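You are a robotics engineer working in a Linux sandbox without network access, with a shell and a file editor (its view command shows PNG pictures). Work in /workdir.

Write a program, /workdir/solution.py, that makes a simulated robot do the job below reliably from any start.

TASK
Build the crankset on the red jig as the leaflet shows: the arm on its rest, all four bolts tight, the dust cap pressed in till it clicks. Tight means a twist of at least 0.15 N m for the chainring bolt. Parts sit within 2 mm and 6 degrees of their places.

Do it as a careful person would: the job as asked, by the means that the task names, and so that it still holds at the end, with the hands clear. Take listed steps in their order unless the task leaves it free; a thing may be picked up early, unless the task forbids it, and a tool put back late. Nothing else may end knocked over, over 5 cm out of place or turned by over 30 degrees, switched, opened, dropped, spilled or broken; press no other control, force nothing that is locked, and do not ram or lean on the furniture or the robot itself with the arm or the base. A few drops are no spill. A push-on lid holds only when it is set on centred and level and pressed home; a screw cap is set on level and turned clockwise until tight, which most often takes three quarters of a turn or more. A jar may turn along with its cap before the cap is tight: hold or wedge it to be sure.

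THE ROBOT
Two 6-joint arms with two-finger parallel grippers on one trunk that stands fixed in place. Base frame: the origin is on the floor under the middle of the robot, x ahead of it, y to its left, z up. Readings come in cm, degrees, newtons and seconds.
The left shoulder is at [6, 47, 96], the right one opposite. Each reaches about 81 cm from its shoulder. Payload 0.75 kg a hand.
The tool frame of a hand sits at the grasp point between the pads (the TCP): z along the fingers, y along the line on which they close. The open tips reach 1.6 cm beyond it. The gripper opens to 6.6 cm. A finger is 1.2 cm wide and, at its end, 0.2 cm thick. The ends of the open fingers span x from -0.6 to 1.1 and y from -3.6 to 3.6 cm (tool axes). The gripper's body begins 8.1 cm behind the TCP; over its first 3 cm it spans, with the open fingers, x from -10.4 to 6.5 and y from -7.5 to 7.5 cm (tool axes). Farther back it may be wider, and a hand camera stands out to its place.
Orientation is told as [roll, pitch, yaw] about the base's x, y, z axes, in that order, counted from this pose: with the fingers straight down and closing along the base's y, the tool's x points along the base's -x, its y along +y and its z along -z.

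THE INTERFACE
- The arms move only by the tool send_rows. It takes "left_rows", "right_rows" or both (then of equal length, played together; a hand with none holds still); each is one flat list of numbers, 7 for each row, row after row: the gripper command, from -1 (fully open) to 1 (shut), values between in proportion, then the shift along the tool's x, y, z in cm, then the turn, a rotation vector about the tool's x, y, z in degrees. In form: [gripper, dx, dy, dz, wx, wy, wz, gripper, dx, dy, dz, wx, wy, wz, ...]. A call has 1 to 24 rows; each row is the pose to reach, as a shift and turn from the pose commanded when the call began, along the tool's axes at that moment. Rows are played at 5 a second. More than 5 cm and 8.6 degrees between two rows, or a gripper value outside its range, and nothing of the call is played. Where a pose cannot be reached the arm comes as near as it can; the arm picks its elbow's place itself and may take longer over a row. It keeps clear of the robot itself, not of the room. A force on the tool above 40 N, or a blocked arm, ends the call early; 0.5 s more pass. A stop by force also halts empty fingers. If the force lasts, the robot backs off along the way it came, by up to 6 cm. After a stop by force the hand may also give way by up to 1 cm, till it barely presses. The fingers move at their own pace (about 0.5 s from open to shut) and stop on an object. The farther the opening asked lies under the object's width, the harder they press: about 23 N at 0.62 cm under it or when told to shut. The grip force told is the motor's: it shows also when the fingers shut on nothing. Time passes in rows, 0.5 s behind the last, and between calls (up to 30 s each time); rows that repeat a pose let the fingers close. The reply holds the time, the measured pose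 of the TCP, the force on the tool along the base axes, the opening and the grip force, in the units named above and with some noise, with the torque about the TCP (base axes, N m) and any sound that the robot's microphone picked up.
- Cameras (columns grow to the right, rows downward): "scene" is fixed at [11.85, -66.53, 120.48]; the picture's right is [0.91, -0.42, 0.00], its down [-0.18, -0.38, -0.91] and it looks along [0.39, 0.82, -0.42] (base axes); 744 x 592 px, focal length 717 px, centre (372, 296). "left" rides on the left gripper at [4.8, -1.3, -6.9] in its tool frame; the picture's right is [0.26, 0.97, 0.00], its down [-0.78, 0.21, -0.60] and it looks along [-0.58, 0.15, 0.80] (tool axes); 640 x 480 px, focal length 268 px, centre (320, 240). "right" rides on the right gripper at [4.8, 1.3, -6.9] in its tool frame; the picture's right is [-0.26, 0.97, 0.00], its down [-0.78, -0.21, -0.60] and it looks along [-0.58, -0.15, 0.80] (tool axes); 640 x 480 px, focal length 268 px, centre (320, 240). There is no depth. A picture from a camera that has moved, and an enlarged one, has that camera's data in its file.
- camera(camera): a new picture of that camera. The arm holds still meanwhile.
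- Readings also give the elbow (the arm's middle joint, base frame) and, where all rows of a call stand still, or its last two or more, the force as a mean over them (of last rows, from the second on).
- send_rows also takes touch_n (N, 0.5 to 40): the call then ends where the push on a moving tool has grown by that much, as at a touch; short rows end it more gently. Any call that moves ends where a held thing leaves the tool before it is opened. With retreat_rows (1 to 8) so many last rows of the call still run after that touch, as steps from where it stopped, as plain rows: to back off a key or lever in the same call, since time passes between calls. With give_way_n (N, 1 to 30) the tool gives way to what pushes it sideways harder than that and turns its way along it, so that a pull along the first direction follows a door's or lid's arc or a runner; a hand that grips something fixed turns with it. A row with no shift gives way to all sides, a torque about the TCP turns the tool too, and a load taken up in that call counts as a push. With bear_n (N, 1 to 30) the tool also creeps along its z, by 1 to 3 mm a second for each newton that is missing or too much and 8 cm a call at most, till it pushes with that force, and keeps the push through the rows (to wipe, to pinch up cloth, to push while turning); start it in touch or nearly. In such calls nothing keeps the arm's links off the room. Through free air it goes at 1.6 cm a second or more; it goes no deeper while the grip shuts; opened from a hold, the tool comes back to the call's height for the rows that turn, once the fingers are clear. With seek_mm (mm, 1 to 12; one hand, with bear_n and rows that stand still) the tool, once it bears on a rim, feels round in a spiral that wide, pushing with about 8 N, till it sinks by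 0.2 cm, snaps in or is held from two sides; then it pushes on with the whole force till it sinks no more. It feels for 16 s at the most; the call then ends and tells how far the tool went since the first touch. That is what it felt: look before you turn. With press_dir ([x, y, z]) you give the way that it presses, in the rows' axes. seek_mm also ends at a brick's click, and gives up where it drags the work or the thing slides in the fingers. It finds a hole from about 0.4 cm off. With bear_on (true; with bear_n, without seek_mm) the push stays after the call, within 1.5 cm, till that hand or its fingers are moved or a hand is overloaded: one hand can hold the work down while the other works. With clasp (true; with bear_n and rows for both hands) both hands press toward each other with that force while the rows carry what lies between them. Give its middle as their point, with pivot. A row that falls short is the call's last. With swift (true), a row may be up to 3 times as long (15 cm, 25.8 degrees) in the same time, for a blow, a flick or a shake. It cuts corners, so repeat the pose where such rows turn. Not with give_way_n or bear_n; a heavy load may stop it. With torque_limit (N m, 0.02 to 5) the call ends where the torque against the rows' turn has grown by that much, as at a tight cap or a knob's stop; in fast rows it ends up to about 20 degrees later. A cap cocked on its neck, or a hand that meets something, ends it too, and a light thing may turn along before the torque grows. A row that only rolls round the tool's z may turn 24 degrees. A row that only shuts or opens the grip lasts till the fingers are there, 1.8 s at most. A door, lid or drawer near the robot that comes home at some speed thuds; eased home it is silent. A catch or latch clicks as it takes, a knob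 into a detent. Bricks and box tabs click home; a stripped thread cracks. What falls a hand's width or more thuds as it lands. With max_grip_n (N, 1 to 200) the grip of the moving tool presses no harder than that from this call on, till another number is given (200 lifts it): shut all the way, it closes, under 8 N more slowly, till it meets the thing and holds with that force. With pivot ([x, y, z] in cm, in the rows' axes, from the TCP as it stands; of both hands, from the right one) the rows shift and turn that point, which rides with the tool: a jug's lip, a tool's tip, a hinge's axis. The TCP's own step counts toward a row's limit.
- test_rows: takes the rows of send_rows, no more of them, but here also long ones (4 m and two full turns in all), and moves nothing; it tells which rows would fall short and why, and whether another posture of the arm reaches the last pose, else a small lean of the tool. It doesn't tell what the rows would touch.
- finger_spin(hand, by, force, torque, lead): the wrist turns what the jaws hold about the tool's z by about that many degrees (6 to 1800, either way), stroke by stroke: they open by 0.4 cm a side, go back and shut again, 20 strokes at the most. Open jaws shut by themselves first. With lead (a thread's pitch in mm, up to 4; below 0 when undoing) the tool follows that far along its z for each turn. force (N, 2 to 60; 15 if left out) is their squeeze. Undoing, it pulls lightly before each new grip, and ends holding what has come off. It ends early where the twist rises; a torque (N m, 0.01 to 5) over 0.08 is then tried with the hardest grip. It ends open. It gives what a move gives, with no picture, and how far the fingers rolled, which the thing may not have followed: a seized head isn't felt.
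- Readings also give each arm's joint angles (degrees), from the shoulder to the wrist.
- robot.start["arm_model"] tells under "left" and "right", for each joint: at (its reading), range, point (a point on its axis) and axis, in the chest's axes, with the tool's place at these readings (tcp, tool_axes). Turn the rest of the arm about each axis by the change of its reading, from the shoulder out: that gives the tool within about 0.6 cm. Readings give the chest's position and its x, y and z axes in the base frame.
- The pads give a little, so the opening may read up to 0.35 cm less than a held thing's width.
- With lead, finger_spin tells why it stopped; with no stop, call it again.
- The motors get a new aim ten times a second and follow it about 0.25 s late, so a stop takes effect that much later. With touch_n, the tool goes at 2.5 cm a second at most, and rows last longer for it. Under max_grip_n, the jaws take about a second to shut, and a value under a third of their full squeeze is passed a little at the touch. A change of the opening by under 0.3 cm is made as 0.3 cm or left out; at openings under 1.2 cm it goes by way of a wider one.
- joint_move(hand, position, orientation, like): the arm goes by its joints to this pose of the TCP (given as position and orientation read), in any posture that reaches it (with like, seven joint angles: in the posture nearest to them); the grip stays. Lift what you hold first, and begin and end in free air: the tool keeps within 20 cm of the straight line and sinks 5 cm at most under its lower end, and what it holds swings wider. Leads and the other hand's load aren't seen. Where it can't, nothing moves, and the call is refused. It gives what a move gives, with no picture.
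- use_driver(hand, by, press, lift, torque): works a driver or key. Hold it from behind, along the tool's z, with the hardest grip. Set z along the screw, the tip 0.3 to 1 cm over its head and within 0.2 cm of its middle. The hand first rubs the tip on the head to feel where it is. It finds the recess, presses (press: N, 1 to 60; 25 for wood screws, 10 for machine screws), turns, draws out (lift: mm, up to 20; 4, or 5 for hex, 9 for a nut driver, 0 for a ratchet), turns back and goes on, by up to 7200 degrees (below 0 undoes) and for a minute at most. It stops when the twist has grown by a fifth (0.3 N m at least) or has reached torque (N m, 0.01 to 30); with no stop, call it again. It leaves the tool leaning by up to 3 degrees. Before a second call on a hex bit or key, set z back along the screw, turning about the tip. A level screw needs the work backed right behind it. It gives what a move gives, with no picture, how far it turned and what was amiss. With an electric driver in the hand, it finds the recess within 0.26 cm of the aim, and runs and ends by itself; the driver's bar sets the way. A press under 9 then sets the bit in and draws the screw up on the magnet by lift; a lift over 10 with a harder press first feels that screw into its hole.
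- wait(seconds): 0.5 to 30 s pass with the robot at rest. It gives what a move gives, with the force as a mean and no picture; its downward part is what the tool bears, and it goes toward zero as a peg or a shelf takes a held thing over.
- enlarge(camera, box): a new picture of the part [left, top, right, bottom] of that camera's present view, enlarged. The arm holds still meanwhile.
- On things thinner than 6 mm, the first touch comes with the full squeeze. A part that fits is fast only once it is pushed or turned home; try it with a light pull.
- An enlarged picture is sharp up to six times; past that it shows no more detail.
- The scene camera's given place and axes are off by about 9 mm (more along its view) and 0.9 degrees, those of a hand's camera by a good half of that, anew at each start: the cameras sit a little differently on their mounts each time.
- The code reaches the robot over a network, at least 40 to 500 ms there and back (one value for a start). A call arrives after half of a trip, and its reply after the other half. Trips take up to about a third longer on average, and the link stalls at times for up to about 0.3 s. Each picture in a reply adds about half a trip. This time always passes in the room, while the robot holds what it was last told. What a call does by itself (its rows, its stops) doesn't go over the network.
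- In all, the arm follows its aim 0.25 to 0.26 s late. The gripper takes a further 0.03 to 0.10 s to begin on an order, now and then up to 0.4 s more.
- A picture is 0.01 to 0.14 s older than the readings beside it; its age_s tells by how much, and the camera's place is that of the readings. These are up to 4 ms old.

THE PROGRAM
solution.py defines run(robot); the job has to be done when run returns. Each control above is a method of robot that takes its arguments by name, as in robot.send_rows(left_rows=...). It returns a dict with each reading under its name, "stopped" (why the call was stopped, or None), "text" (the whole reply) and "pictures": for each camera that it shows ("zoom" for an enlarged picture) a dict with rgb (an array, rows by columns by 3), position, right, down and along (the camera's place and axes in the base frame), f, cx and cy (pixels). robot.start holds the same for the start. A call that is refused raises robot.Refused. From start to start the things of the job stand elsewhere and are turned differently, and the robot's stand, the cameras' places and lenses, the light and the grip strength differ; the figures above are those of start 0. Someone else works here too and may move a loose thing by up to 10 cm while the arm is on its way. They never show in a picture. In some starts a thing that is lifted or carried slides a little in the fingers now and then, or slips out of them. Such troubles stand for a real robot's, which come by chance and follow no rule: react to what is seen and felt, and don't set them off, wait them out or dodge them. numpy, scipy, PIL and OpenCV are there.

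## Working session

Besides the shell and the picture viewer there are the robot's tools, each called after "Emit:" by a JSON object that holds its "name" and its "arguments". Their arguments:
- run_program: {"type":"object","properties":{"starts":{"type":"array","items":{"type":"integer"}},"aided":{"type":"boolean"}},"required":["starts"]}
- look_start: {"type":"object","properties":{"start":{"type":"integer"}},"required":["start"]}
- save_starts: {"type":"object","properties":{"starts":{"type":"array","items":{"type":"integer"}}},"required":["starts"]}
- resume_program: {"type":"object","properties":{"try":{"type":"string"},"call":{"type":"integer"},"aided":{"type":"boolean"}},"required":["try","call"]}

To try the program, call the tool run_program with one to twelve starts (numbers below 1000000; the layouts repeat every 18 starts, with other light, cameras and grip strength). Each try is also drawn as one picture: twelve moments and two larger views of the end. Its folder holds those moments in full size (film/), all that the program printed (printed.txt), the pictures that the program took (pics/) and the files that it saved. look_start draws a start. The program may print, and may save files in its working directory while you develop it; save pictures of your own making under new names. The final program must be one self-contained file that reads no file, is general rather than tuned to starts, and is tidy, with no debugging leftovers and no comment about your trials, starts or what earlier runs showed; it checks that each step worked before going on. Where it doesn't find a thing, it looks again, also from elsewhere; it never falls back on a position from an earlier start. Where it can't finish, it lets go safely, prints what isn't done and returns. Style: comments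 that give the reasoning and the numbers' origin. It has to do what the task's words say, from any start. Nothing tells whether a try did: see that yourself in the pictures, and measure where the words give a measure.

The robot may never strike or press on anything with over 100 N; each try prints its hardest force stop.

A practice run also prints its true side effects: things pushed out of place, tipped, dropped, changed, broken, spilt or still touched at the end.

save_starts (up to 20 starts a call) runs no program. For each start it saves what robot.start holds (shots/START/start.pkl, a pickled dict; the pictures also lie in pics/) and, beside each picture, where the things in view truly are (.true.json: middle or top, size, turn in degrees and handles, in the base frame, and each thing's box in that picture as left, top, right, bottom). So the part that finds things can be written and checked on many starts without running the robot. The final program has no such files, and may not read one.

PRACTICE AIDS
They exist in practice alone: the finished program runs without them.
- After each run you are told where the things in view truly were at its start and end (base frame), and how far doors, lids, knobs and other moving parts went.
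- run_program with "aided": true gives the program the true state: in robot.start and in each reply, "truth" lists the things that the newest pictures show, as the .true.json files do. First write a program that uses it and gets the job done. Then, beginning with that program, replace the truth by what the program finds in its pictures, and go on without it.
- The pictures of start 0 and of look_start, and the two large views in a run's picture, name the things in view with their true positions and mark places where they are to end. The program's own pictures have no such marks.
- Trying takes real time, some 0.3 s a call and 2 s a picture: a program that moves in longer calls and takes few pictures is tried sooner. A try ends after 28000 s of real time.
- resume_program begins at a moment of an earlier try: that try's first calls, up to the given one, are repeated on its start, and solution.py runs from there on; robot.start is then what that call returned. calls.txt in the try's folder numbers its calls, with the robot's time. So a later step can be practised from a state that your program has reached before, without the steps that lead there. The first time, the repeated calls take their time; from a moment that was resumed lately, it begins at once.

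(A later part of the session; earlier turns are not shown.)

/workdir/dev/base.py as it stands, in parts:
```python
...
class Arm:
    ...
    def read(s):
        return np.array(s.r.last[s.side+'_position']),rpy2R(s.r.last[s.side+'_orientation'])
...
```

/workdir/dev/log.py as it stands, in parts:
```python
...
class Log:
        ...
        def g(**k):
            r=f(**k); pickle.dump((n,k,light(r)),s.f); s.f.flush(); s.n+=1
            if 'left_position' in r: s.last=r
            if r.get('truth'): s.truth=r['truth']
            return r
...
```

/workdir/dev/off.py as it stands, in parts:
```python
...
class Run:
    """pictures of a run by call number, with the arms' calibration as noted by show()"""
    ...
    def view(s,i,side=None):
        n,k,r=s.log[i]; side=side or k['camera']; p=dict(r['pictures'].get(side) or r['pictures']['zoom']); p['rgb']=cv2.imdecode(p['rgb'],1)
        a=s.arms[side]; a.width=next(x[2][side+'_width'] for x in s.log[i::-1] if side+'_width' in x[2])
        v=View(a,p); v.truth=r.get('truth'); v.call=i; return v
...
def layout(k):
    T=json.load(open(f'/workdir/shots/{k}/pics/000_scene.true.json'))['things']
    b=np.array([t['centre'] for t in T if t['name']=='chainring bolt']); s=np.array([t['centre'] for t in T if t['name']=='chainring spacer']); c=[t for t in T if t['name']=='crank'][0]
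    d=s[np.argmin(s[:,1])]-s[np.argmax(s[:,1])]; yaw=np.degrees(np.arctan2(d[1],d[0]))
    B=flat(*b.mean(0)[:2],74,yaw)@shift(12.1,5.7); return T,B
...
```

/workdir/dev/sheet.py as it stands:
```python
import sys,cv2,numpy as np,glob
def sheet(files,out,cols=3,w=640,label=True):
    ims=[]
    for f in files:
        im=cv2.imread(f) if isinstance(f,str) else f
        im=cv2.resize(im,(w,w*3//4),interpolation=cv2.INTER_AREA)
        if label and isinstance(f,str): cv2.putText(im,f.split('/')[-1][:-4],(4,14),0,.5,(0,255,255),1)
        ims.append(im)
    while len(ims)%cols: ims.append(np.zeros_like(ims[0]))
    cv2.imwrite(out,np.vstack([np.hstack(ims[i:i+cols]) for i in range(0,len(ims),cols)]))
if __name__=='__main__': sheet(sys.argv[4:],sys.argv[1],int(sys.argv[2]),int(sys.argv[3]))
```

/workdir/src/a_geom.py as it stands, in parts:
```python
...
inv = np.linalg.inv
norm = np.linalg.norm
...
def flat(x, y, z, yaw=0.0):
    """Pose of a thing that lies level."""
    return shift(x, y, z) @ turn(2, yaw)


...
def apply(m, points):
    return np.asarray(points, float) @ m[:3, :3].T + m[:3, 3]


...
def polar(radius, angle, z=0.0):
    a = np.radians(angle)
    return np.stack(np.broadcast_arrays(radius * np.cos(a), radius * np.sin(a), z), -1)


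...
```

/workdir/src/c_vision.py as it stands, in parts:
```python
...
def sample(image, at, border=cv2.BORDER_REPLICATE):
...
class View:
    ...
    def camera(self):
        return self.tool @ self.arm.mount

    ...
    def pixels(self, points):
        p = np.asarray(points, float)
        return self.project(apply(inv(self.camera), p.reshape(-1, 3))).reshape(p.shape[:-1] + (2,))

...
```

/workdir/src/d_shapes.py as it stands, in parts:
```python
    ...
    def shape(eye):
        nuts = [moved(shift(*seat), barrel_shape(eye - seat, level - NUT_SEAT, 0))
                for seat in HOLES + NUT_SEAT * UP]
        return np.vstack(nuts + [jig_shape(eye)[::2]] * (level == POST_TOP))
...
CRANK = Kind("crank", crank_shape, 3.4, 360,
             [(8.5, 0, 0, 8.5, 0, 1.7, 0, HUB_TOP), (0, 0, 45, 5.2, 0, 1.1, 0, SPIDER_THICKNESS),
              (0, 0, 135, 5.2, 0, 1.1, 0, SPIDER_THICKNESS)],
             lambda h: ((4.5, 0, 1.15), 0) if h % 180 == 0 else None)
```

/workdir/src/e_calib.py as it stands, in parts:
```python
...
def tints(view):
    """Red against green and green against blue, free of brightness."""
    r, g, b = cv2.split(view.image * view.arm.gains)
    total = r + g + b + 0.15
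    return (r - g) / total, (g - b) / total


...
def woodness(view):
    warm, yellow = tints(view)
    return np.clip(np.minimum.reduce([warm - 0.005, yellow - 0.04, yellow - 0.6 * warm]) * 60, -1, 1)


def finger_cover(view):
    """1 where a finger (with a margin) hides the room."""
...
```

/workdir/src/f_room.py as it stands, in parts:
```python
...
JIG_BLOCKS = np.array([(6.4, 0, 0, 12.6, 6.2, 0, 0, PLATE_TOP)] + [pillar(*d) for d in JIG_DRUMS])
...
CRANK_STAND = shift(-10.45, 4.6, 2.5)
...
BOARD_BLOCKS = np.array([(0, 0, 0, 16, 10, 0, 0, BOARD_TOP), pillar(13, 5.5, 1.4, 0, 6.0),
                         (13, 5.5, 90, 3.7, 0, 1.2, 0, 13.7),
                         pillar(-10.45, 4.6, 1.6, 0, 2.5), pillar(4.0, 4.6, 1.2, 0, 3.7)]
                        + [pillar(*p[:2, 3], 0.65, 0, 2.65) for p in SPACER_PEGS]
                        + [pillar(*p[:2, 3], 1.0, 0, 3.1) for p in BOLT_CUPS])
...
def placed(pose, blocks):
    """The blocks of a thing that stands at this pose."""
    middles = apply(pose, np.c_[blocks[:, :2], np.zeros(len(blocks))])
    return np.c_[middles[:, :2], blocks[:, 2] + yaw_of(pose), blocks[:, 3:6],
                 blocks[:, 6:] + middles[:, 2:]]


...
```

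View /tmp/a.png

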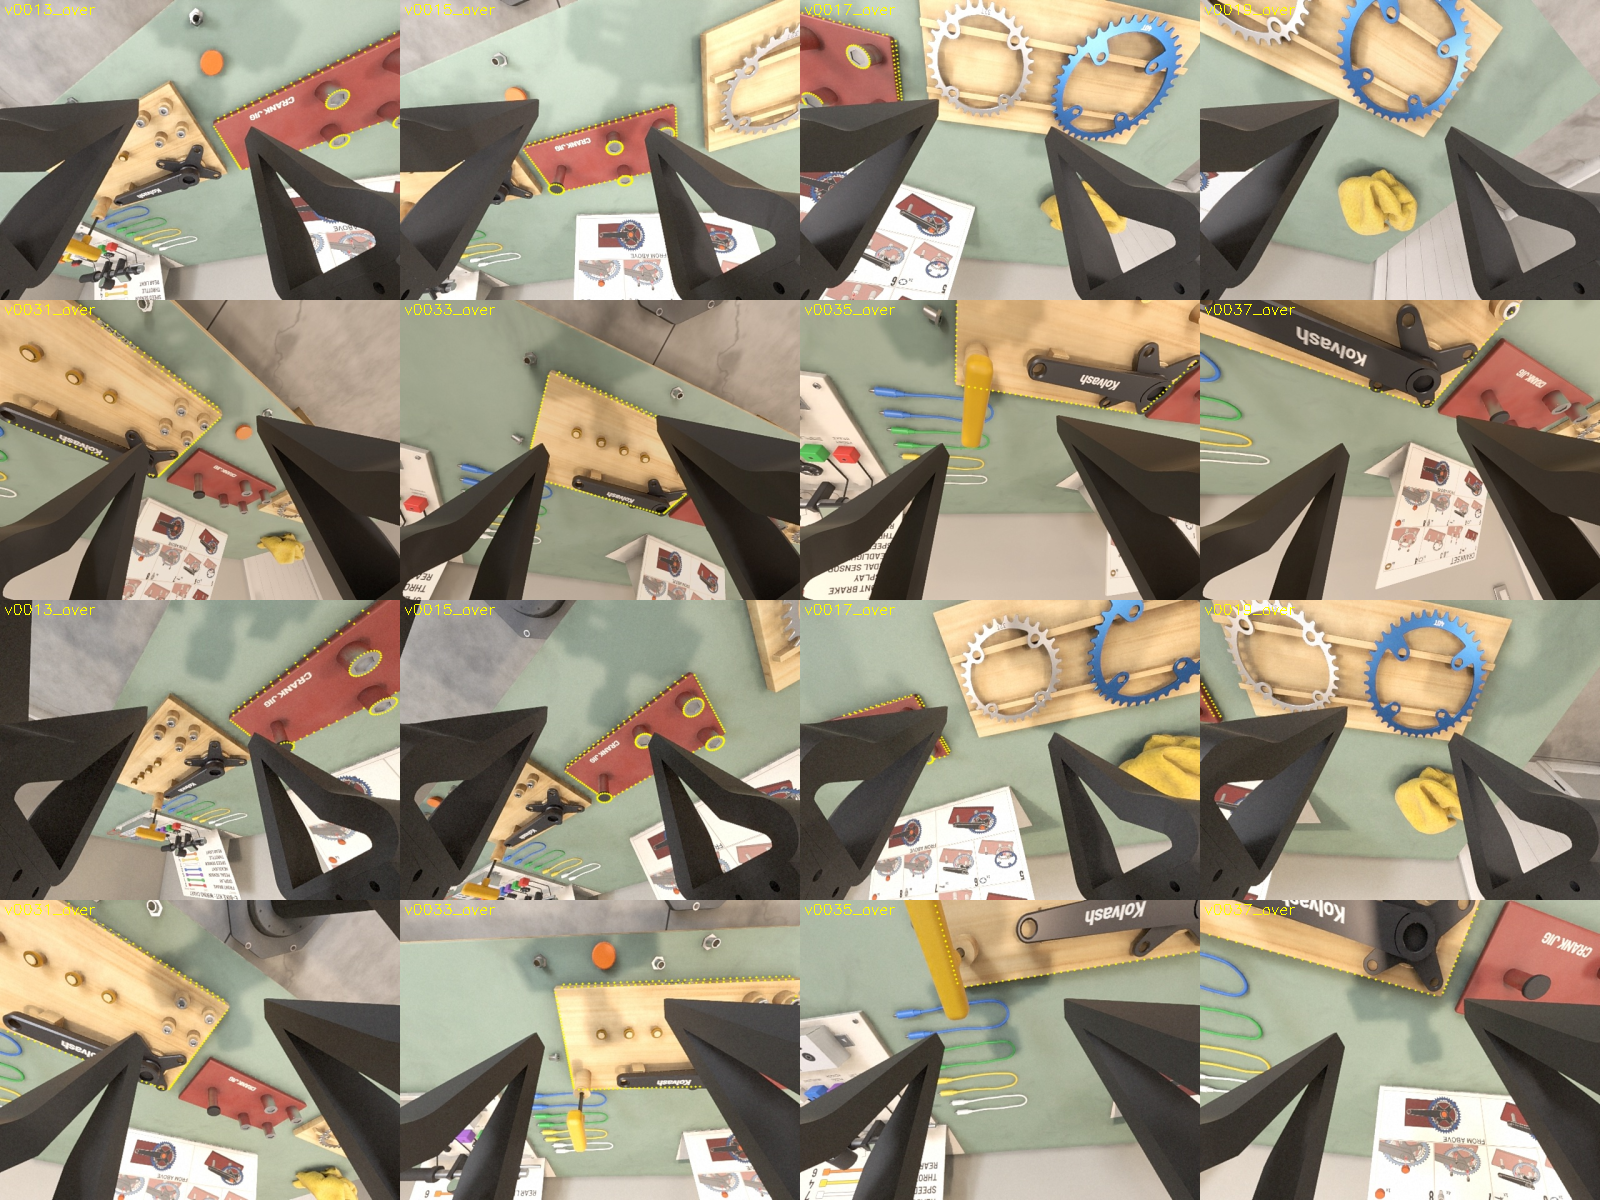

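```bash
cd /workdir; cat >> dev/off.py <<'E'
def overview(k):
    R=Run(f'020_start{k}'); T,_=layout(k); O=[n for n in R.shows if n[1]=='over']
    return R,T,O[0][7][0],O[-1][7][0]
S20=(20,21,22,24,26,27,28,29,30,33,34,35)
E
cat > /tmp/a.py <<'E'
exec(open('/workdir/dev/off.py').read())
def corners(block):
    x,y,yaw,hx,hy,r,b,t=block
    rim=polar(r,np.arange(22.5,360,45))+np.array([(1,1),(1,1),(-1,1),(-1,1),(-1,-1),(-1,-1),(1,-1),(1,-1)])@np.diag([hx,hy,0])[:2]
    return np.vstack([apply(flat(x,y,z,yaw),rim) for z in(b,t)])
def specks(view,blocks,level):
    hidden=finger_cover(view)
    for b in blocks:
        p=corners(b)
        if apply(inv(view.camera),p)[:,2].min()>1: cv2.fillConvexPoly(hidden,cv2.convexHull(view.pixels(p).clip(-9999,9999).astype(np.int32)),1)
    hidden=cv2.dilate(hidden,np.ones((5,5),np.uint8))
    c=view.camera[:3,3]; line=np.arange(-36,36,.15); g=np.stack(np.meshgrid(line,line),-1)+c[:2]
    P=np.dstack([g,np.full(g.shape[:2],level+.6)]); u=view.pixels(P)
    ok=sample(1-hidden.astype(np.float32),u,cv2.BORDER_CONSTANT)>.99
    ok&=(apply(inv(view.camera),P.reshape(-1,3))[:,2]>3).reshape(ok.shape)&(norm(g-c[:2],axis=-1)<1.5*(c[2]-level))
    im=sample(view.image,u); im=im/cv2.GaussianBlur(im.mean(2)+.05,(0,0),10)[...,None]
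    gx,gy=(cv2.Sobel(im,-1,*k,scale=1/8)*cv2.erode(ok.astype('u1'),None)[...,None] for k in((1,0),(0,1)))
    xx,xy,yy=(cv2.GaussianBlur(a.sum(2),(0,0),3.5) for a in(gx*gx,gx*gy,gy*gy))
    e=np.sqrt(np.maximum((xx+yy)/2-np.hypot((xx-yy)/2,xy),0))
    w,y=tints(view); bg=((w<-.01)&(y>.005))|(woodness(view)>0)
    near=cv2.GaussianBlur(sample(bg.astype('f4'),u)*ok,(0,0),8)/(cv2.GaussianBlur(ok.astype('f4'),(0,0),8)+1e-3)
    pk=(e==cv2.dilate(e,np.ones((13,13),'u1')))&ok&(near>.3)&(e>.008)
    return sorted(zip(e[pk],g[pk].tolist()),reverse=True),ok,g
for k in S20:
    R,T,J,B=overview(k); blocks=np.vstack([placed(J,JIG_BLOCKS),placed(B,BOARD_BLOCKS[1:]),placed(B@CRANK_STAND,CRANK.blocks)])
    tg=[t for t in T if t['name'] in('sleeve nut','dust cap')]; print(k,[tuple(apply(inv(B),t['centre'])[:2].round().astype(int).tolist()) for t in tg])
    for c in (13,15,23,25,27,29,31,33):
        v=R.view(c); S,ok,g=specks(v,blocks,74.5)
        S=[(e,p) for e,p in S if (lambda q:-45<q[0]<25 and -20<q[1]<15.5)(apply(inv(B),[*p,74]))]
        o=''
        for e,p in S[:9]:
            d=[norm(np.array(t['centre'][:2])-p) for t in tg]; i=np.argmin(d)
            o+=(' %s%d:%2.0f'%(tg[i]['name'][0].upper(),i,e*1000) if d[i]<1.8 else ' (%2.0f)'%(e*1000))
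        print('   ',c,o)
E
python3 /tmp/a.py
```

```text
20 [(19, 3), (19, -10), (-22, -14), (-1, -14), (-22, -10)]
    13  S2:192 (77) (65) (56) D4:44 D4:44 D4:44 (33) (27)
    15  S2:125 (57) (47) D4:41 (41) (29) (18) (17) (15)
    23  S0:80 (31) (28) (28) (26) (24) (21) (21) (19)
    25  S2:149 S2:91 D4:65 (50) (36) (34) (33) (32) (25)
    27  S1:127 S0:88 (63) (54) (33) (30) (28) (27) (25)
    29  S0:131 D4:71 (68) S2:49 (47) (45) (44) (43) (36)
    31  (106) S3:97 D4:64 (50) S2:47 (46) (39) (38) (38)
    33  S3:141 S1:119 (98) S0:78 (73) (27) (26) (26) (25)
21 [(-4, 14), (-17, -12), (17, 3), (-7, -4), (13, -13)]
    13  (149) (148) S1:135 (92) (78) (74) (72) (67) (63)
    15  (51) (48) (40) (29) (22) (21) (20)
    23  S3:108 S2:91 S0:72 (58) (31) (28) (28) (27) (25)
    25  S3:159 S1:147 S0:112 (44) (37) (36) (36) (33) (29)
    27  S3:107 S2:107 D4:64 (57) (35) (33) (32) (31) (30)
    29  S2:119 S3:117 (72) (48) (37) (30) (28) (22) (18)
    31  S1:122 S3:98 (76) (71) (60) (51) (47) (25) (21)
    33  (83) (71) D4:63 S3:42 S0:37 (35) (26) (25) (22)
22 [(19, -1), (14, -5), (13, -10), (20, -9), (-18, -11)]
    13  (92) D4:58 (54) (43) (31) (26) (25) (21) (16)
    15  (86) (76) (45) (30) (30) (27) (21) (21) (17)
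    23  S1:126 S3:115 S2:94 S0:82 (56) (26) (25) (22) (19)
    25  D4:55 (53) (48) (39) (29) (27) (27) (22) (22)
    27  S1:143 S2:115 S3:114 S0:94 (53) (44) (32) (29) (29)
    29  (128) S0:86 S1:78 S2:67 (48) (46) (40) (37) (36)
    31  (62) D4:47 (37) (31) (24) (22) (21) (21) (21)
    33  S3:120 S1:113 S2:107 (74) (62) D4:44 S0:26 (26) (22)
24 [(-2, -12), (-19, -13), (14, -12), (19, -7), (2, -9)]
    13  S1:130 (56) (39) (32) (31) (29) (25) (22) (21)
    15  (44) (40) (31) (28) (27) (26) (24) (19) (15)
    23  S3:102 (57) D4:46 (38) (33) (28) S2:26 (25) (24)
    25  S1:120 (87) (47) (34) (33) (30) (28) (27) (22)
    27  S2:143 S3:99 (53) D4:48 (41) (38) (35) D4:33 (24)
    29  D4:55 (40) (39) D4:38 (38) (36) (31) (31) (28)
    31  S0:203 (56) S1:53 D4:50 (41) (38) (37) (31) (30)
    33  S0:108 S2:107 S3:95 S2:90 (58) D4:43 (38) (37) (25)
26 [(-20, -4), (-1, -13), (17, 2), (-3, 12), (-27, -10)]
    13  S0:78 (55) (54) D4:52 D4:48 (47) D4:45 (43) (23)
    15  D4:51 (23) (15) (14) (12) (12) (12) ( 9) ( 9)
    23  S2:87 S3:61 (56) (30) (25) (25) (24) (21) (21)
    25  S3:107 (40) (39) (31) (29) (27) (27) (26) (25)
    27  S2:99 (56) (52) (35) (35) (34) (34) (27) (24)
    29  S0:121 (48) (43) (42) (36) (34) (33) (33) (30)
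    31  S1:140 S0:93 (93) (60) (56) (30) (29) (26) (23)
    33  S1:106 (91) S2:90 (59) S3:45 (39) (26) (24) (23)
27 [(-10, -12), (-18, 14), (2, -8), (15, -13), (-19, -6)]
    13  (73) (65) (58) D4:54 (52) D4:49 (45) (45) (40)
    15  D4:60 D4:53 (53) (51) S1:46 (36) (35) (30) (29)
    23  S2:133 (51) (29) (25) (25) (23) (22) (22) (21)
    25  S0:145 S1:100 (81) (41) (37) (35) (33) (28) (27)
    27  S2:147 S3:128 (55) (51) S1:47 (39) (37) (33) (32)
    29  S2:127 D4:72 (64) (61) (47) (47) (34) (30) (23)
    31  S0:153 S2:117 (63) D4:62 S1:59 (56) S1:46 (41) (36)
    33  S3:117 (81) (64) S0:50 (29) (25) (23) (22) (20)
28 [(-21, -6), (-12, -11), (4, -10), (-25, -11), (-27, -6)]
    13  S3:144 S0:113 D4:60 D4:58 (57) (49) (42) S1:40 (38)
    15  (72) (47) D4:47 (46) S3:36 (35) (24) (21) (14)
    23  S2:103 (56) (34) (25) (21) (21) (20) (19) (18)
    25  S3:155 S1:125 S0:87 (45) (38) (30) (27) (27) (27)
    27  S2:167 (45) (44) (38) (35) (27) (26) (26) (22)
    29  (143) S0:127 D4:44 (44) (40) (38) (36) (34) (29)
    31  S1:130 (127) (81) (63) (58) (52) S0:49 (36) (36)
    33  S1:152 S2:118 (80) (59) (34) (28) (27) (23) (20)
29 [(11, -14), (1, -13), (-4, 13), (18, 0), (-20, -13)]
    13  (89) D4:55 (54) (43) (26) (22) (20) (19) (19)
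    15  D4:58 (58) (45) (25) (25) (23) (22) (21) (20)
    23  S3:118 S2:112 (32) (29) (28) (26) (23) (23) (22)
    25  S2:151 (104) D4:64 D4:62 (39) (36) (35) (33) (32)
    27  S0:155 (92) S3:67 (65) (37) (36) (30) (29) (28)
    29  S3:135 (81) (74) D4:57 (54) (38) (36) (31) (30)
    31  S2:136 S1:125 (85) (65) (54) D4:49 (32) (29) (29)
    33  S0:181 S3:121 S1:118 S2:85 (73) (69) (34) (32) (29)
30 [(3, -12), (-3, -14), (19, 3), (18, -13), (10, -13)]
    13  (88) (81) (80) (66) (57) (52) (51) (44) (40)
    15  (91) (52) (43) (42) (38) (35) (28) (21) (16)
    23  S2:65 (43) (42) (32) (28) (24) (24) (23) (22)
    25  (88) (45) (38) (38) (27) (25) (25) (24) (20)
    27  S3:123 D4:68 S2:64 D4:49 (40) (40) (37) (34) (32)
    29  (70) (56) (42) (41) (33) (30) (22) (20) (19)
    31  S1:151 (59) (49) (38) (37) (33) (30) (28) (26)
    33  S0:161 S1:133 S3:93 S2:72 (68) D4:64 D4:59 (53) (30)
33 [(-31, -8), (18, 0), (20, -10), (0, -8), (-1, -13)]
    13  S0:111 (89) (89) (65) (40) (30) (29) (23) (18)
    15  S0:132 (56) (52) (44) (34) (31) ( 9) ( 8) ( 8)
    23  S1:120 (35) (30) (27) (27) (27) (25) (21) (20)
    25  (40) (39) (37) (31) (25) (25) (25) (24) (24)
    27  S2:146 S1:127 S3:114 (67) (54) (45) (36) (35) (30)
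    29  S1:136 S3:122 (86) (48) (45) (41) (31) (19) (19)
    31  (106) S3:105 (73) S0:59 (57) D4:56 (54) S0:42 (34)
    33  S2:130 (82) (70) D4:58 S3:33 S1:30 (29) (24) (23)
34 [(-22, -5), (5, -13), (-9, -14), (19, -11), (20, -2)]
    13  (117) S0:104 (103) (97) (83) (81) (78) (44) (41)
    15  S0:104 (50) (36) (25) (22) (18) (17) (14) (12)
    23  D4:64 (37) (36) (33) (32) (31) S0:28 (23) (22)
    25  (84) (41) (39) (37) (36) (30) (28) (26) (25)
    27  S3:133 (85) (57) D4:55 (40) (39) (35) (32) (29)
    29  S0:124 (71) S0:60 (57) (52) (45) (36) (35) (35)
    31  S2:152 S0:93 (60) (47) (29) (26) (24) (22) (22)
    33  S2:162 S1:124 S3:113 (61) D4:59 (52) (37) (24) (24)
35 [(-9, -15), (-4, -15), (9, -9), (14, -2), (-27, -10)]
    13  (94) (93) (85) D4:53 D4:51 D4:49 (36) (34) (34)
    15  (69) (32) (31) (30) (23) (19) (16) (10) ( 9)
    23  S3:151 S2:79 (52) (44) (36) (35) (26) (26) (23)
    25  (103) (51) (36) (33) (32) (29) (24) (24) (24)
    27  S3:140 S2:129 (93) (63) (52) (37) (36) (36) (35)
    29  (152) (144) S3:80 (68) (55) (52) (51) (51) (47)
    31  S0:174 S1:171 (78) S2:65 (63) (59) (45) (33) (32)
    33  S0:160 S1:145 S3:134 S2:96 (74) (66) (32) (25) (24)
```

```bash
cd /workdir && ls src dev && wc -l src/*.py && cat src/a_geom.py src/b_kin.py src/c_vision.py
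```

```text
dev:
base.py
cal4.pkl
cal4.py
e1.py
e10.py
e11.py
e12.py
e13.py
e14.py
e15.py
e2.py
e3.py
e4.py
e5.py
e6.py
e7.py
e8.py
e9.py
fitfing.py
fitjig.py
jigposes.pkl
kin.py
kin2.py
log.py
mk.sh
mounts.pkl
off.py
sheet.py
sub.py
vis.py

src:
a_geom.py
b_kin.py
c_vision.py
d_shapes.py
e_calib.py
f_room.py
g_arm.py
h_survey.py
i_handle.py
   92 src/a_geom.py
   86 src/b_kin.py
  288 src/c_vision.py
  226 src/d_shapes.py
  144 src/e_calib.py
   63 src/f_room.py
  267 src/g_arm.py
   25 src/h_survey.py
  178 src/i_handle.py
 1369 total
import cv2
import numpy as np
from scipy.optimize import least_squares
from scipy.spatial.transform import Rotation

cv2.setNumThreads(1)

# ---------------------------------------------------------------------------------------------
# Geometry.  Lengths are in cm, angles in degrees, poses are 4 x 4 matrices.
# ---------------------------------------------------------------------------------------------

inv = np.linalg.inv
norm = np.linalg.norm
UP = np.array([0.0, 0.0, 1.0])
FINGERS_DOWN = np.diag([-1.0, 1.0, -1.0, 1.0])  # the tool at roll = pitch = yaw = 0


def shift(x=0.0, y=0.0, z=0.0):
    m = np.eye(4)
    m[:3, 3] = x, y, z
    return m


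def turn(axis, angle):
    """Rotation about the x (0), y (1) or z (2) axis."""
    c, s = np.cos(np.radians(angle)), np.sin(np.radians(angle))
    i, j = (axis + 1) % 3, (axis + 2) % 3
    m = np.eye(4)
    m[i, i], m[i, j], m[j, i], m[j, j] = c, -s, s, c
    return m


def flat(x, y, z, yaw=0.0):
    """Pose of a thing that lies level."""
    return shift(x, y, z) @ turn(2, yaw)


def from_steps(v):
    """Pose(s) from [shift, rotation vector]."""
    v = np.asarray(v, float)
    m = np.tile(np.eye(4), v.shape[:-1] + (1, 1))
    m[..., :3, :3] = Rotation.from_rotvec(v[..., 3:], degrees=True).as_matrix()
    m[..., :3, 3] = v[..., :3]
    return m


def to_steps(m):
    return np.r_[m[:3, 3], Rotation.from_matrix(m[:3, :3]).as_rotvec(degrees=True)]


def apply(m, points):
    return np.asarray(points, float) @ m[:3, :3].T + m[:3, 3]


def place_of(m):
    return m[:3, 3].copy()


def yaw_of(m):
    return np.degrees(np.arctan2(m[1, 0], m[0, 0]))


def tilt_of(m):
    return np.degrees(np.arccos(np.clip(m[2, 2], -1, 1)))


def wrap(angle, period=360.0):
    return (angle + period / 2) % period - period / 2


def polar(radius, angle, z=0.0):
    a = np.radians(angle)
    return np.stack(np.broadcast_arrays(radius * np.cos(a), radius * np.sin(a), z), -1)


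def ball(centre, radius):
    return np.asarray(centre) + radius * np.vstack([np.eye(3), -np.eye(3)])


def frame(x_axis, y_axis, z_axis, origin):
    """The nearest proper pose to three rounded axes."""
    u, _, v = np.linalg.svd(np.array([x_axis, y_axis, z_axis], float).T)
    m = shift(*origin)
    m[:3, :3] = u @ v
    return m


def tool_axes(heading, lean):
    """Fingers down, but leaning about their closing line so that they point toward `heading`."""
    return turn(2, heading) @ turn(1, -lean) @ FINGERS_DOWN


# ---------------------------------------------------------------------------------------------
# Kinematics.  Link lengths are those of robot.start["arm_model"].
# ---------------------------------------------------------------------------------------------

LINKS = ((2, (0, 0, 0)), (1, (6, 0, 30)), (1, (20, 0, 0)),
         (0, (10, 0, 0)), (1, (10.5, 0, 0)), (0, (9.47, 0, 0)))
UPPER_ARM, FOREARM, HAND = np.hypot(6, 30), 30.0, 19.97
KINK = np.arctan2(6, 30)
FLANGE_TO_TOOL = turn(1, 90)


def forward(shoulder, q):
    """Tool pose for waist, shoulder, elbow, forearm roll, wrist pitch and wrist roll."""
    m = shift(*shoulder)
    for (axis, link), angle in zip(LINKS, q - np.array([0, 0, 90, 0, 0, 0])):
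        m = m @ turn(axis, angle) @ shift(*link)
    return m @ FLANGE_TO_TOOL


def wrist_of(tool):
    return tool[..., :3, 3] - HAND * tool[..., :3, 2]


def backward(shoulder, tool):
    """The joint angles for a tool pose (or for each of many), elbow up."""
    x, y, z = np.moveaxis(wrist_of(tool) - shoulder, -1, 0)
    waist = np.arctan2(y, x)
    bend = np.arccos(np.clip((x * x + y * y + z * z - UPPER_ARM ** 2 - FOREARM ** 2)
                             / (2 * UPPER_ARM * FOREARM), -1, 1))
    lift = (np.arctan2(np.hypot(x, y), z)
            - np.arctan2(FOREARM * np.sin(bend), UPPER_ARM + FOREARM * np.cos(bend)))
    forearm = Rotation.from_euler("ZY", np.c_[waist.ravel(), np.ravel(lift + bend) - np.pi / 2])
    r = (forearm.inv().as_matrix().reshape(tool.shape[:-2] + (3, 3))
         @ (tool @ FLANGE_TO_TOOL.T)[..., :3, :3])
    return np.degrees(np.stack([waist, lift - KINK, bend + KINK,
                                np.arctan2(r[..., 1, 0], -r[..., 2, 0]),
                                np.arccos(np.clip(r[..., 0, 0], -1, 1)),
                                np.arctan2(r[..., 0, 1], r[..., 0, 2])], -1))


class Model:
    """One arm's geometry: what its joint readings mean, and where its camera sits."""

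    def __init__(self, side):
        self.side = side
        self.shoulder = np.array([6.0, 47.0 if side == "left" else -47.0, 96.0])
        self.mount = nominal_mount(side)
        self.gains = np.ones(3, np.float32)
        self.width = 6.6
        self.set_offsets(np.zeros(6))

    def set_offsets(self, offsets):
        """The joints' zeros turn the hand by degrees, yet its tips are read right within mm."""
        q = np.array([0, 10, 80, 0, 90, 0.0])
        self.offsets = offsets
        self.base = self.shoulder + (forward(self.shoulder, q)
                                     - forward(self.shoulder, q + offsets))[:3, 3]

    def set_level(self, rise):
        """Make both arms agree on the table's height."""
        self.base = self.base + rise * UP

    def true_pose(self, q):
        return forward(self.base, q + self.offsets)

    def joints_for(self, tool):
        return backward(self.base, tool) - self.offsets


def nominal_mount(side):
    """Hand camera in the tool frame, as the pictures' data give it."""
    s = 1 if side == "right" else -1
    return frame((-0.256 * s, 0.967, 0), (-0.776, -0.205 * s, -0.597),
                 (-0.577, -0.153 * s, 0.802), (4.785, 1.265 * s, -6.93))


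def read_pose(reply, side):
    m = shift(*reply[side + "_position"])
    m[:3, :3] = Rotation.from_euler("xyz", reply[side + "_orientation"], degrees=True).as_matrix()
    return m @ FINGERS_DOWN


def camera_pose(picture):
    return frame(picture["right"], picture["down"], picture["along"], picture["position"])


# ---------------------------------------------------------------------------------------------
# Seeing.  The metal parts mirror their surroundings, so they are found by their edges: a shape
# is a list of edge points with their directions, which is matched and then fitted to a picture.
# ---------------------------------------------------------------------------------------------


def arc(centre, radius, count, start=0.0, end=360.0):
    a = start + (np.arange(count) + 0.5) * (end - start) / count
    return np.c_[np.asarray(centre) + polar(radius, a), polar(np.sign(end - start), a + 90)]


def segment(a, b, count, margin=0.1):
    a, b = np.asarray(a, float), np.asarray(b, float)
    t = np.linspace(margin, 1 - margin, count)[:, None] if count != 1 else np.array([[0.5]])
    return np.c_[a + t * (b - a), np.tile((b - a) / norm(b - a), (count, 1))]


def moved(m, edges):
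    return np.c_[apply(m, edges[:, :3]), edges[:, 3:] @ m[:3, :3].T]


def prism(corners, bottom, top, eye, count, margin=0.1):
    """Top edges of an upright prism (corners counter-clockwise), and the foot where it shows."""
    edges = []
    for a, b in zip(corners, np.roll(corners, -1, 0)):
        edges.append(segment((*a[:2], top), (*b[:2], top), count, margin))
        if (eye[0] - a[0]) * (b[1] - a[1]) - (eye[1] - a[1]) * (b[0] - a[0]) > 0:
            edges.append(segment((*a[:2], bottom), (*b[:2], bottom), count, margin))
    return np.vstack(edges)


def plate(outline, bottom, top, eye):
    """Silhouette of a flat plate (material left of its outline): the foot where a wall shows."""
    shows = ((eye - outline[:, :3]) * np.cross(outline[:, 3:], UP)).sum(1) > 0
    edges = outline.copy()
    edges[:, 2] = np.where(shows, bottom, top)
    return edges


def facing(eye, radius, z, count, half=75):
    """The arc of a circle about the z axis that lies toward `eye`."""
    toward = np.degrees(np.arctan2(eye[1], eye[0]))
    return arc((0, 0, z), radius, count, toward - half, toward + half)


def wall(eye, radius, bottom, top, sides, foot):
    """The two side lines of a cylinder about the z axis, and the near arc of its foot."""
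    far = np.hypot(eye[0], eye[1])
    if far < 1.3 * radius:
        return np.zeros((0, 6))
    toward, half = np.degrees(np.arctan2(eye[1], eye[0])), np.degrees(np.arccos(radius / far))
    return np.vstack([segment(polar(radius, a, bottom), polar(radius, a, top), sides, 0.15)
                      for a in (toward - half, toward + half)]
                     + [facing(eye, radius, bottom, foot, half)])


def unhidden(edges, eye, drums):
    """Leave out the points that lie behind upright cylinders (x, y, radius, bottom, top)."""
    p, keep = edges[:, :3], np.ones(len(edges), bool)
    d = eye - p
    a = (d[:, :2] ** 2).sum(1) + 1e-9
    dz = np.where(np.abs(d[:, 2]) < 1e-9, 1e-9, d[:, 2])
    for x, y, radius, bottom, top in drums:
        o = p[:, :2] - (x, y)
        b = (o * d[:, :2]).sum(1)
        room = b * b - a * ((o * o).sum(1) - (radius - 0.01) ** 2)
        root = np.sqrt(np.maximum(room, 0))
        t0, t1 = (bottom + 0.01 - p[:, 2]) / dz, (top - 0.01 - p[:, 2]) / dz
        enter = np.maximum.reduce([(-b - root) / a, np.minimum(t0, t1), 0 * a])
        keep &= (room <= 0) | (enter >= np.minimum((-b + root) / a, np.maximum(t0, t1)))
    return edges[keep]


def behind(points, eye, body, margin=0.0):
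    """Which points a convex body hides.  A body: outward normals, and a point on each face."""
    normals, anchors = (np.array(part, float) for part in body)
    room = (normals * anchors).sum(1) + margin - points @ normals.T
    rate = (eye - points) @ normals.T
    t = room / np.where(np.abs(rate) < 1e-9, 1e-9, rate)
    return np.where(rate < 0, t, 0).max(-1).clip(0) < np.where(rate >= 0, t, 1).min(-1)


def finger_bodies(width):
    return [([(0, 0, 1), (0, -s, -0.097), (0, s, 0.45), (1, 0, 0.215), (-1, 0, 0.352)],
             [(0, 0, 1.6), (0, s * width / 2, 1.6), (0, s * (width / 2 + 0.25), 1.6),
              (0.8, 0, 1.6), (-0.15, 0, 1.6)]) for s in (1, -1)]


def sample(image, at, border=cv2.BORDER_REPLICATE):
    at = at.astype(np.float32)
    if at.ndim == 2:
        return sample(image, at[:, None], border)[:, 0] if len(at) else image[:0, 0]
    return np.concatenate([cv2.remap(image, at[i:i + 30000, :, 0], at[i:i + 30000, :, 1],
                                     cv2.INTER_LINEAR, borderMode=border)
                           for i in range(0, len(at), 30000)])


class View:
    """A hand camera's picture, with the arm's joint angles when it was taken."""

    def __init__(self, arm, picture):
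        self.arm, self.width = arm, arm.width
        self.rgb = np.asarray(picture["rgb"])
        self.f = picture["f"]
        self.centre = np.array([picture["cx"], picture["cy"]]) - 0.5
        self.size = np.array(self.rgb.shape[1::-1])
        self.q = backward(arm.shoulder, camera_pose(picture) @ inv(nominal_mount(arm.side)))
        # The square root evens out edges in light and in shade.
        self.image = cv2.GaussianBlur(np.sqrt(self.rgb.astype(np.float32) / 255), (0, 0), 0.8)
        self.flows = {}

    @property
    def tool(self):
        return self.arm.true_pose(self.q)

    @property
    def camera(self):
        return self.tool @ self.arm.mount

    def project(self, in_camera):
        return self.centre + self.f * in_camera[..., :2] / np.maximum(in_camera[..., 2:], 0.3)

    def pixels(self, points):
        p = np.asarray(points, float)
        return self.project(apply(inv(self.camera), p.reshape(-1, 3))).reshape(p.shape[:-1] + (2,))

    def on_level(self, pixels, z):
        """Where the rays through these pixels meet the level z."""
        c, p = self.camera, (np.asarray(pixels, float) - self.centre) / self.f
        rays = np.concatenate([p, np.ones(p.shape[:-1] + (1,))], -1) @ c[:3, :3].T
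        return c[:3, 3] + rays * ((z - c[2, 3]) / np.minimum(rays[..., 2:], -1e-3))

    def shows(self, points, margin=0.04):
        """Which of these points lie in the picture and not behind a finger."""
        u = self.pixels(points)
        seen = np.all((u > 3) & (u < self.size - 4), -1)
        for body in finger_bodies(self.width):
            seen &= ~behind(apply(inv(self.tool), points), self.arm.mount[:3, 3], body, margin)
        return seen

    def trace(self, m, edges):
        """Pixels and picture normals of edge points whose frame is m in the camera's."""
        u = self.project(apply(m, edges[:, :3]))
        d = self.project(apply(m, edges[:, :3] + 0.01 * edges[:, 3:])) - u
        d /= norm(d, axis=1)[:, None] + 1e-12
        return u, np.c_[d[:, 1], -d[:, 0]]

    def edges_of(self, shape, pose):
        edges = shape(apply(inv(pose), self.camera[:3, 3]))
        return edges[self.shows(apply(pose, edges[:, :3]))]

    def scale(self, point):
        """Pixels to the cm at that point."""
        return self.f / max(apply(inv(self.camera), point)[2], 1.0)

    def flow(self, blur):
        """Edge direction at each pixel (as a doubled angle), the same for weak and strong edges."""
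        if blur not in self.flows:
            if 0 not in self.flows:
                gx, gy = (cv2.Sobel(self.image, -1, *k, scale=1 / 8) for k in ((1, 0), (0, 1)))
                xx, xy, yy = (gx * gx).sum(2), (gx * gy).sum(2), (gy * gy).sum(2)
                grain = 6 * np.median((xx + yy)[::4, ::4]) + 4e-5
                self.flows[0] = np.dstack([xx - yy, 2 * xy]) / (xx + yy + grain)[..., None]
            if blur:
                self.flows[blur] = cv2.GaussianBlur(self.flows[0], (0, 0), blur)
        return self.flows[blur]

    def nearest_edges(self, u, n, reach, image=None):
        """The strongest step within `reach` pixels along each normal; near ones count more."""
        s = np.arange(-np.ceil(reach) - 1.5, np.ceil(reach) + 1.51, 0.5)
        v = sample(self.image if image is None else image, u[:, None] + n[:, None] * s[:, None])
        g = (v[:, 4:] - v[:, :-4]) / 2
        g = norm(g, axis=2) if g.ndim == 3 else np.maximum(g, 0)
        s, rows = s[2:-2], np.arange(len(u))
        peaks = (g[:, 1:-1] >= g[:, :-2]) & (g[:, 1:-1] >= g[:, 2:])
        k = np.argmax(peaks * np.sqrt(g[:, 1:-1]) * np.exp(-0.5 * (s[1:-1] / reach) ** 2), 1) + 1
        a, b, c = g[rows, k - 1], g[rows, k], g[rows, k + 1]
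        off = s[k] + 0.5 * np.clip(0.5 * (a - c) / np.minimum(a - 2 * b + c, -1e-9), -1, 1)
        found = u + n * off[:, None]
        along = (sample(self.flow(0), found) * doubled(n)).sum(1)
        return found, peaks[rows, k - 1] & (along > 0.35)


def doubled(n):
    return np.stack([n[..., 0] ** 2 - n[..., 1] ** 2, 2 * n[..., 0] * n[..., 1]], -1)


def likeness(view, edges, poses, blur):
    """For each of many poses, how well the picture's edges run along the shape's (-1 to 1)."""
    m = (inv(view.camera) @ poses).astype(np.float32)
    e = edges.astype(np.float32)
    p = e[:, :3] @ m[:, :3, :3].transpose(0, 2, 1) + m[:, None, :3, 3]
    t = e[:, 3:] @ m[:, :3, :3].transpose(0, 2, 1)
    d = t[..., :2] * p[..., 2:] - p[..., :2] * t[..., 2:]
    d /= np.sqrt(d[..., :1] ** 2 + d[..., 1:] ** 2) + 1e-9
    seen = sample(view.flow(blur), view.project(p), cv2.BORDER_CONSTANT)
    return -(seen * doubled(d)).sum((1, 2)) / max(len(edges), 1)


def climb(score, spread, count=500, rounds=6):
    """Cross-entropy search: draw around the best guesses so far.  score(guesses, 0..1)."""
    rng, spread = np.random.default_rng(0), np.asarray(spread, float)
    guesses = rng.normal(size=(3 * count, len(spread))) * spread
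    guesses[0] = 0
    for i in range(rounds):
        best = guesses[np.argsort(-score(guesses, i / rounds))[:30]]
        scatter = 0.4 * np.cov(best.T) + np.diag(spread ** 2) * 1e-4 + 1e-12 * np.eye(len(spread))
        noise = rng.normal(size=(count, len(spread))) @ np.linalg.cholesky(scatter).T
        guesses = np.vstack([best, best[rng.integers(30, size=count)] + noise])
    return guesses[np.argmax(score(guesses, 0.999))]


class Fit:
    """A shape's pose, the share of its edge points that were found, and those points."""

    def __init__(self, pose, share, seen, sights):
        self.pose, self.share, self.seen, self.sights = pose, share, seen, sights


def fit(views, shape, pose, spread, reaches=(4, 3, 2, 2), prior=None, image=None):
    """Draw a shape onto the nearest edges.  spread: how far it may leave `prior`, in its axes."""
    prior, weight = pose if prior is None else prior, 1 / np.asarray(spread, float) ** 2
    for reach in reaches:
        sights, total = [], 0
        for view in views:
            edges = view.edges_of(shape, pose)
            total += len(edges)
            if len(edges):
                u, n = view.trace(inv(view.camera) @ pose, edges)
                found, ok = view.nearest_edges(u, n, reach, image)
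                sights.append((view, edges[ok, :3], found[ok], n[ok]))
        near = 0
        for _ in range(4):
            h, g, near = np.diag(weight), weight * to_steps(inv(prior) @ pose), 0
            for view, points, found, n in sights:
                m = inv(view.camera) @ pose
                p = apply(m, points)
                miss = ((view.project(p) - found) * n).sum(1)
                pull = (view.f / p[:, 2:]
                        * np.c_[n, -(n * p[:, :2]).sum(1) / p[:, 2]]) @ m[:3, :3]
                j = np.c_[pull, np.radians(np.cross(points, pull))]
                # Neighbouring points err alike, so all of them count as some 30 free ones.
                sigma = max(0.5, reach / 4)
                w = min(1, 30 / max(len(miss), 1)) / (sigma ** 2 + miss ** 2)
                h, g = h + j.T @ (w[:, None] * j), g + j.T @ (w * miss)
                near += (np.abs(miss) < max(0.8, 0.012 * view.scale(pose[:3, 3]))).sum()
            pose = pose @ from_steps(-np.linalg.solve(h, g))
    return Fit(pose, near / max(total, 1), total, sights)


def find(view, shape, guess, spread, prior_spread=None, count=500):
    """Search about a guess, then fit.  The shape is searched in all axes with a spread."""
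    spread = np.asarray(spread, float)
    edges = view.edges_of(shape, guess)
    if len(edges) < 8:
        return Fit(guess, 0.0, len(edges), [])
    edges = edges[::max(1, len(edges) // 110)]
    coarse = 4 if view.scale(guess[:3, 3]) * spread[:2].max() > 12 else 2

    def score(steps, stage):
        blur = (coarse, 2, 1)[int(3 * stage)]
        return (likeness(view, edges, guess @ from_steps(steps), blur)
                - 0.002 * ((steps / spread) ** 2).sum(1))

    pose = guess @ from_steps(climb(score, spread, count))
    return fit([view], shape, pose, spread if prior_spread is None else prior_spread,
               (3, 2, 2), guess)


def scan(view, shape, guess, radius, yaws=(0,), keep=3):
    """The likeliest level poses within `radius` of a guess, best first."""
    step = 2.5 / view.scale(guess[:3, 3])
    line = np.arange(-radius, radius + step, step)
    grid = np.stack(np.meshgrid(line, line), -1).reshape(-1, 2)
    moves = from_steps(np.c_[grid, np.zeros((len(grid), 4))])
    scores = []
    for yaw in yaws:
        pose = guess @ turn(2, yaw)
        edges = shape(apply(inv(pose), view.camera[:3, 3]))
        scores.append(likeness(view, edges[::max(1, len(edges) // 60)], moves @ pose, 2))
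    scores, poses = np.array(scores), []
    for _ in range(keep):
        k, i = np.unravel_index(np.argmax(scores), scores.shape)
        poses.append(moves[i] @ guess @ turn(2, yaws[k]))
        scores[:, norm(grid - grid[i], axis=1) < max(0.3, 3 * step)] = -1
    return poses
```

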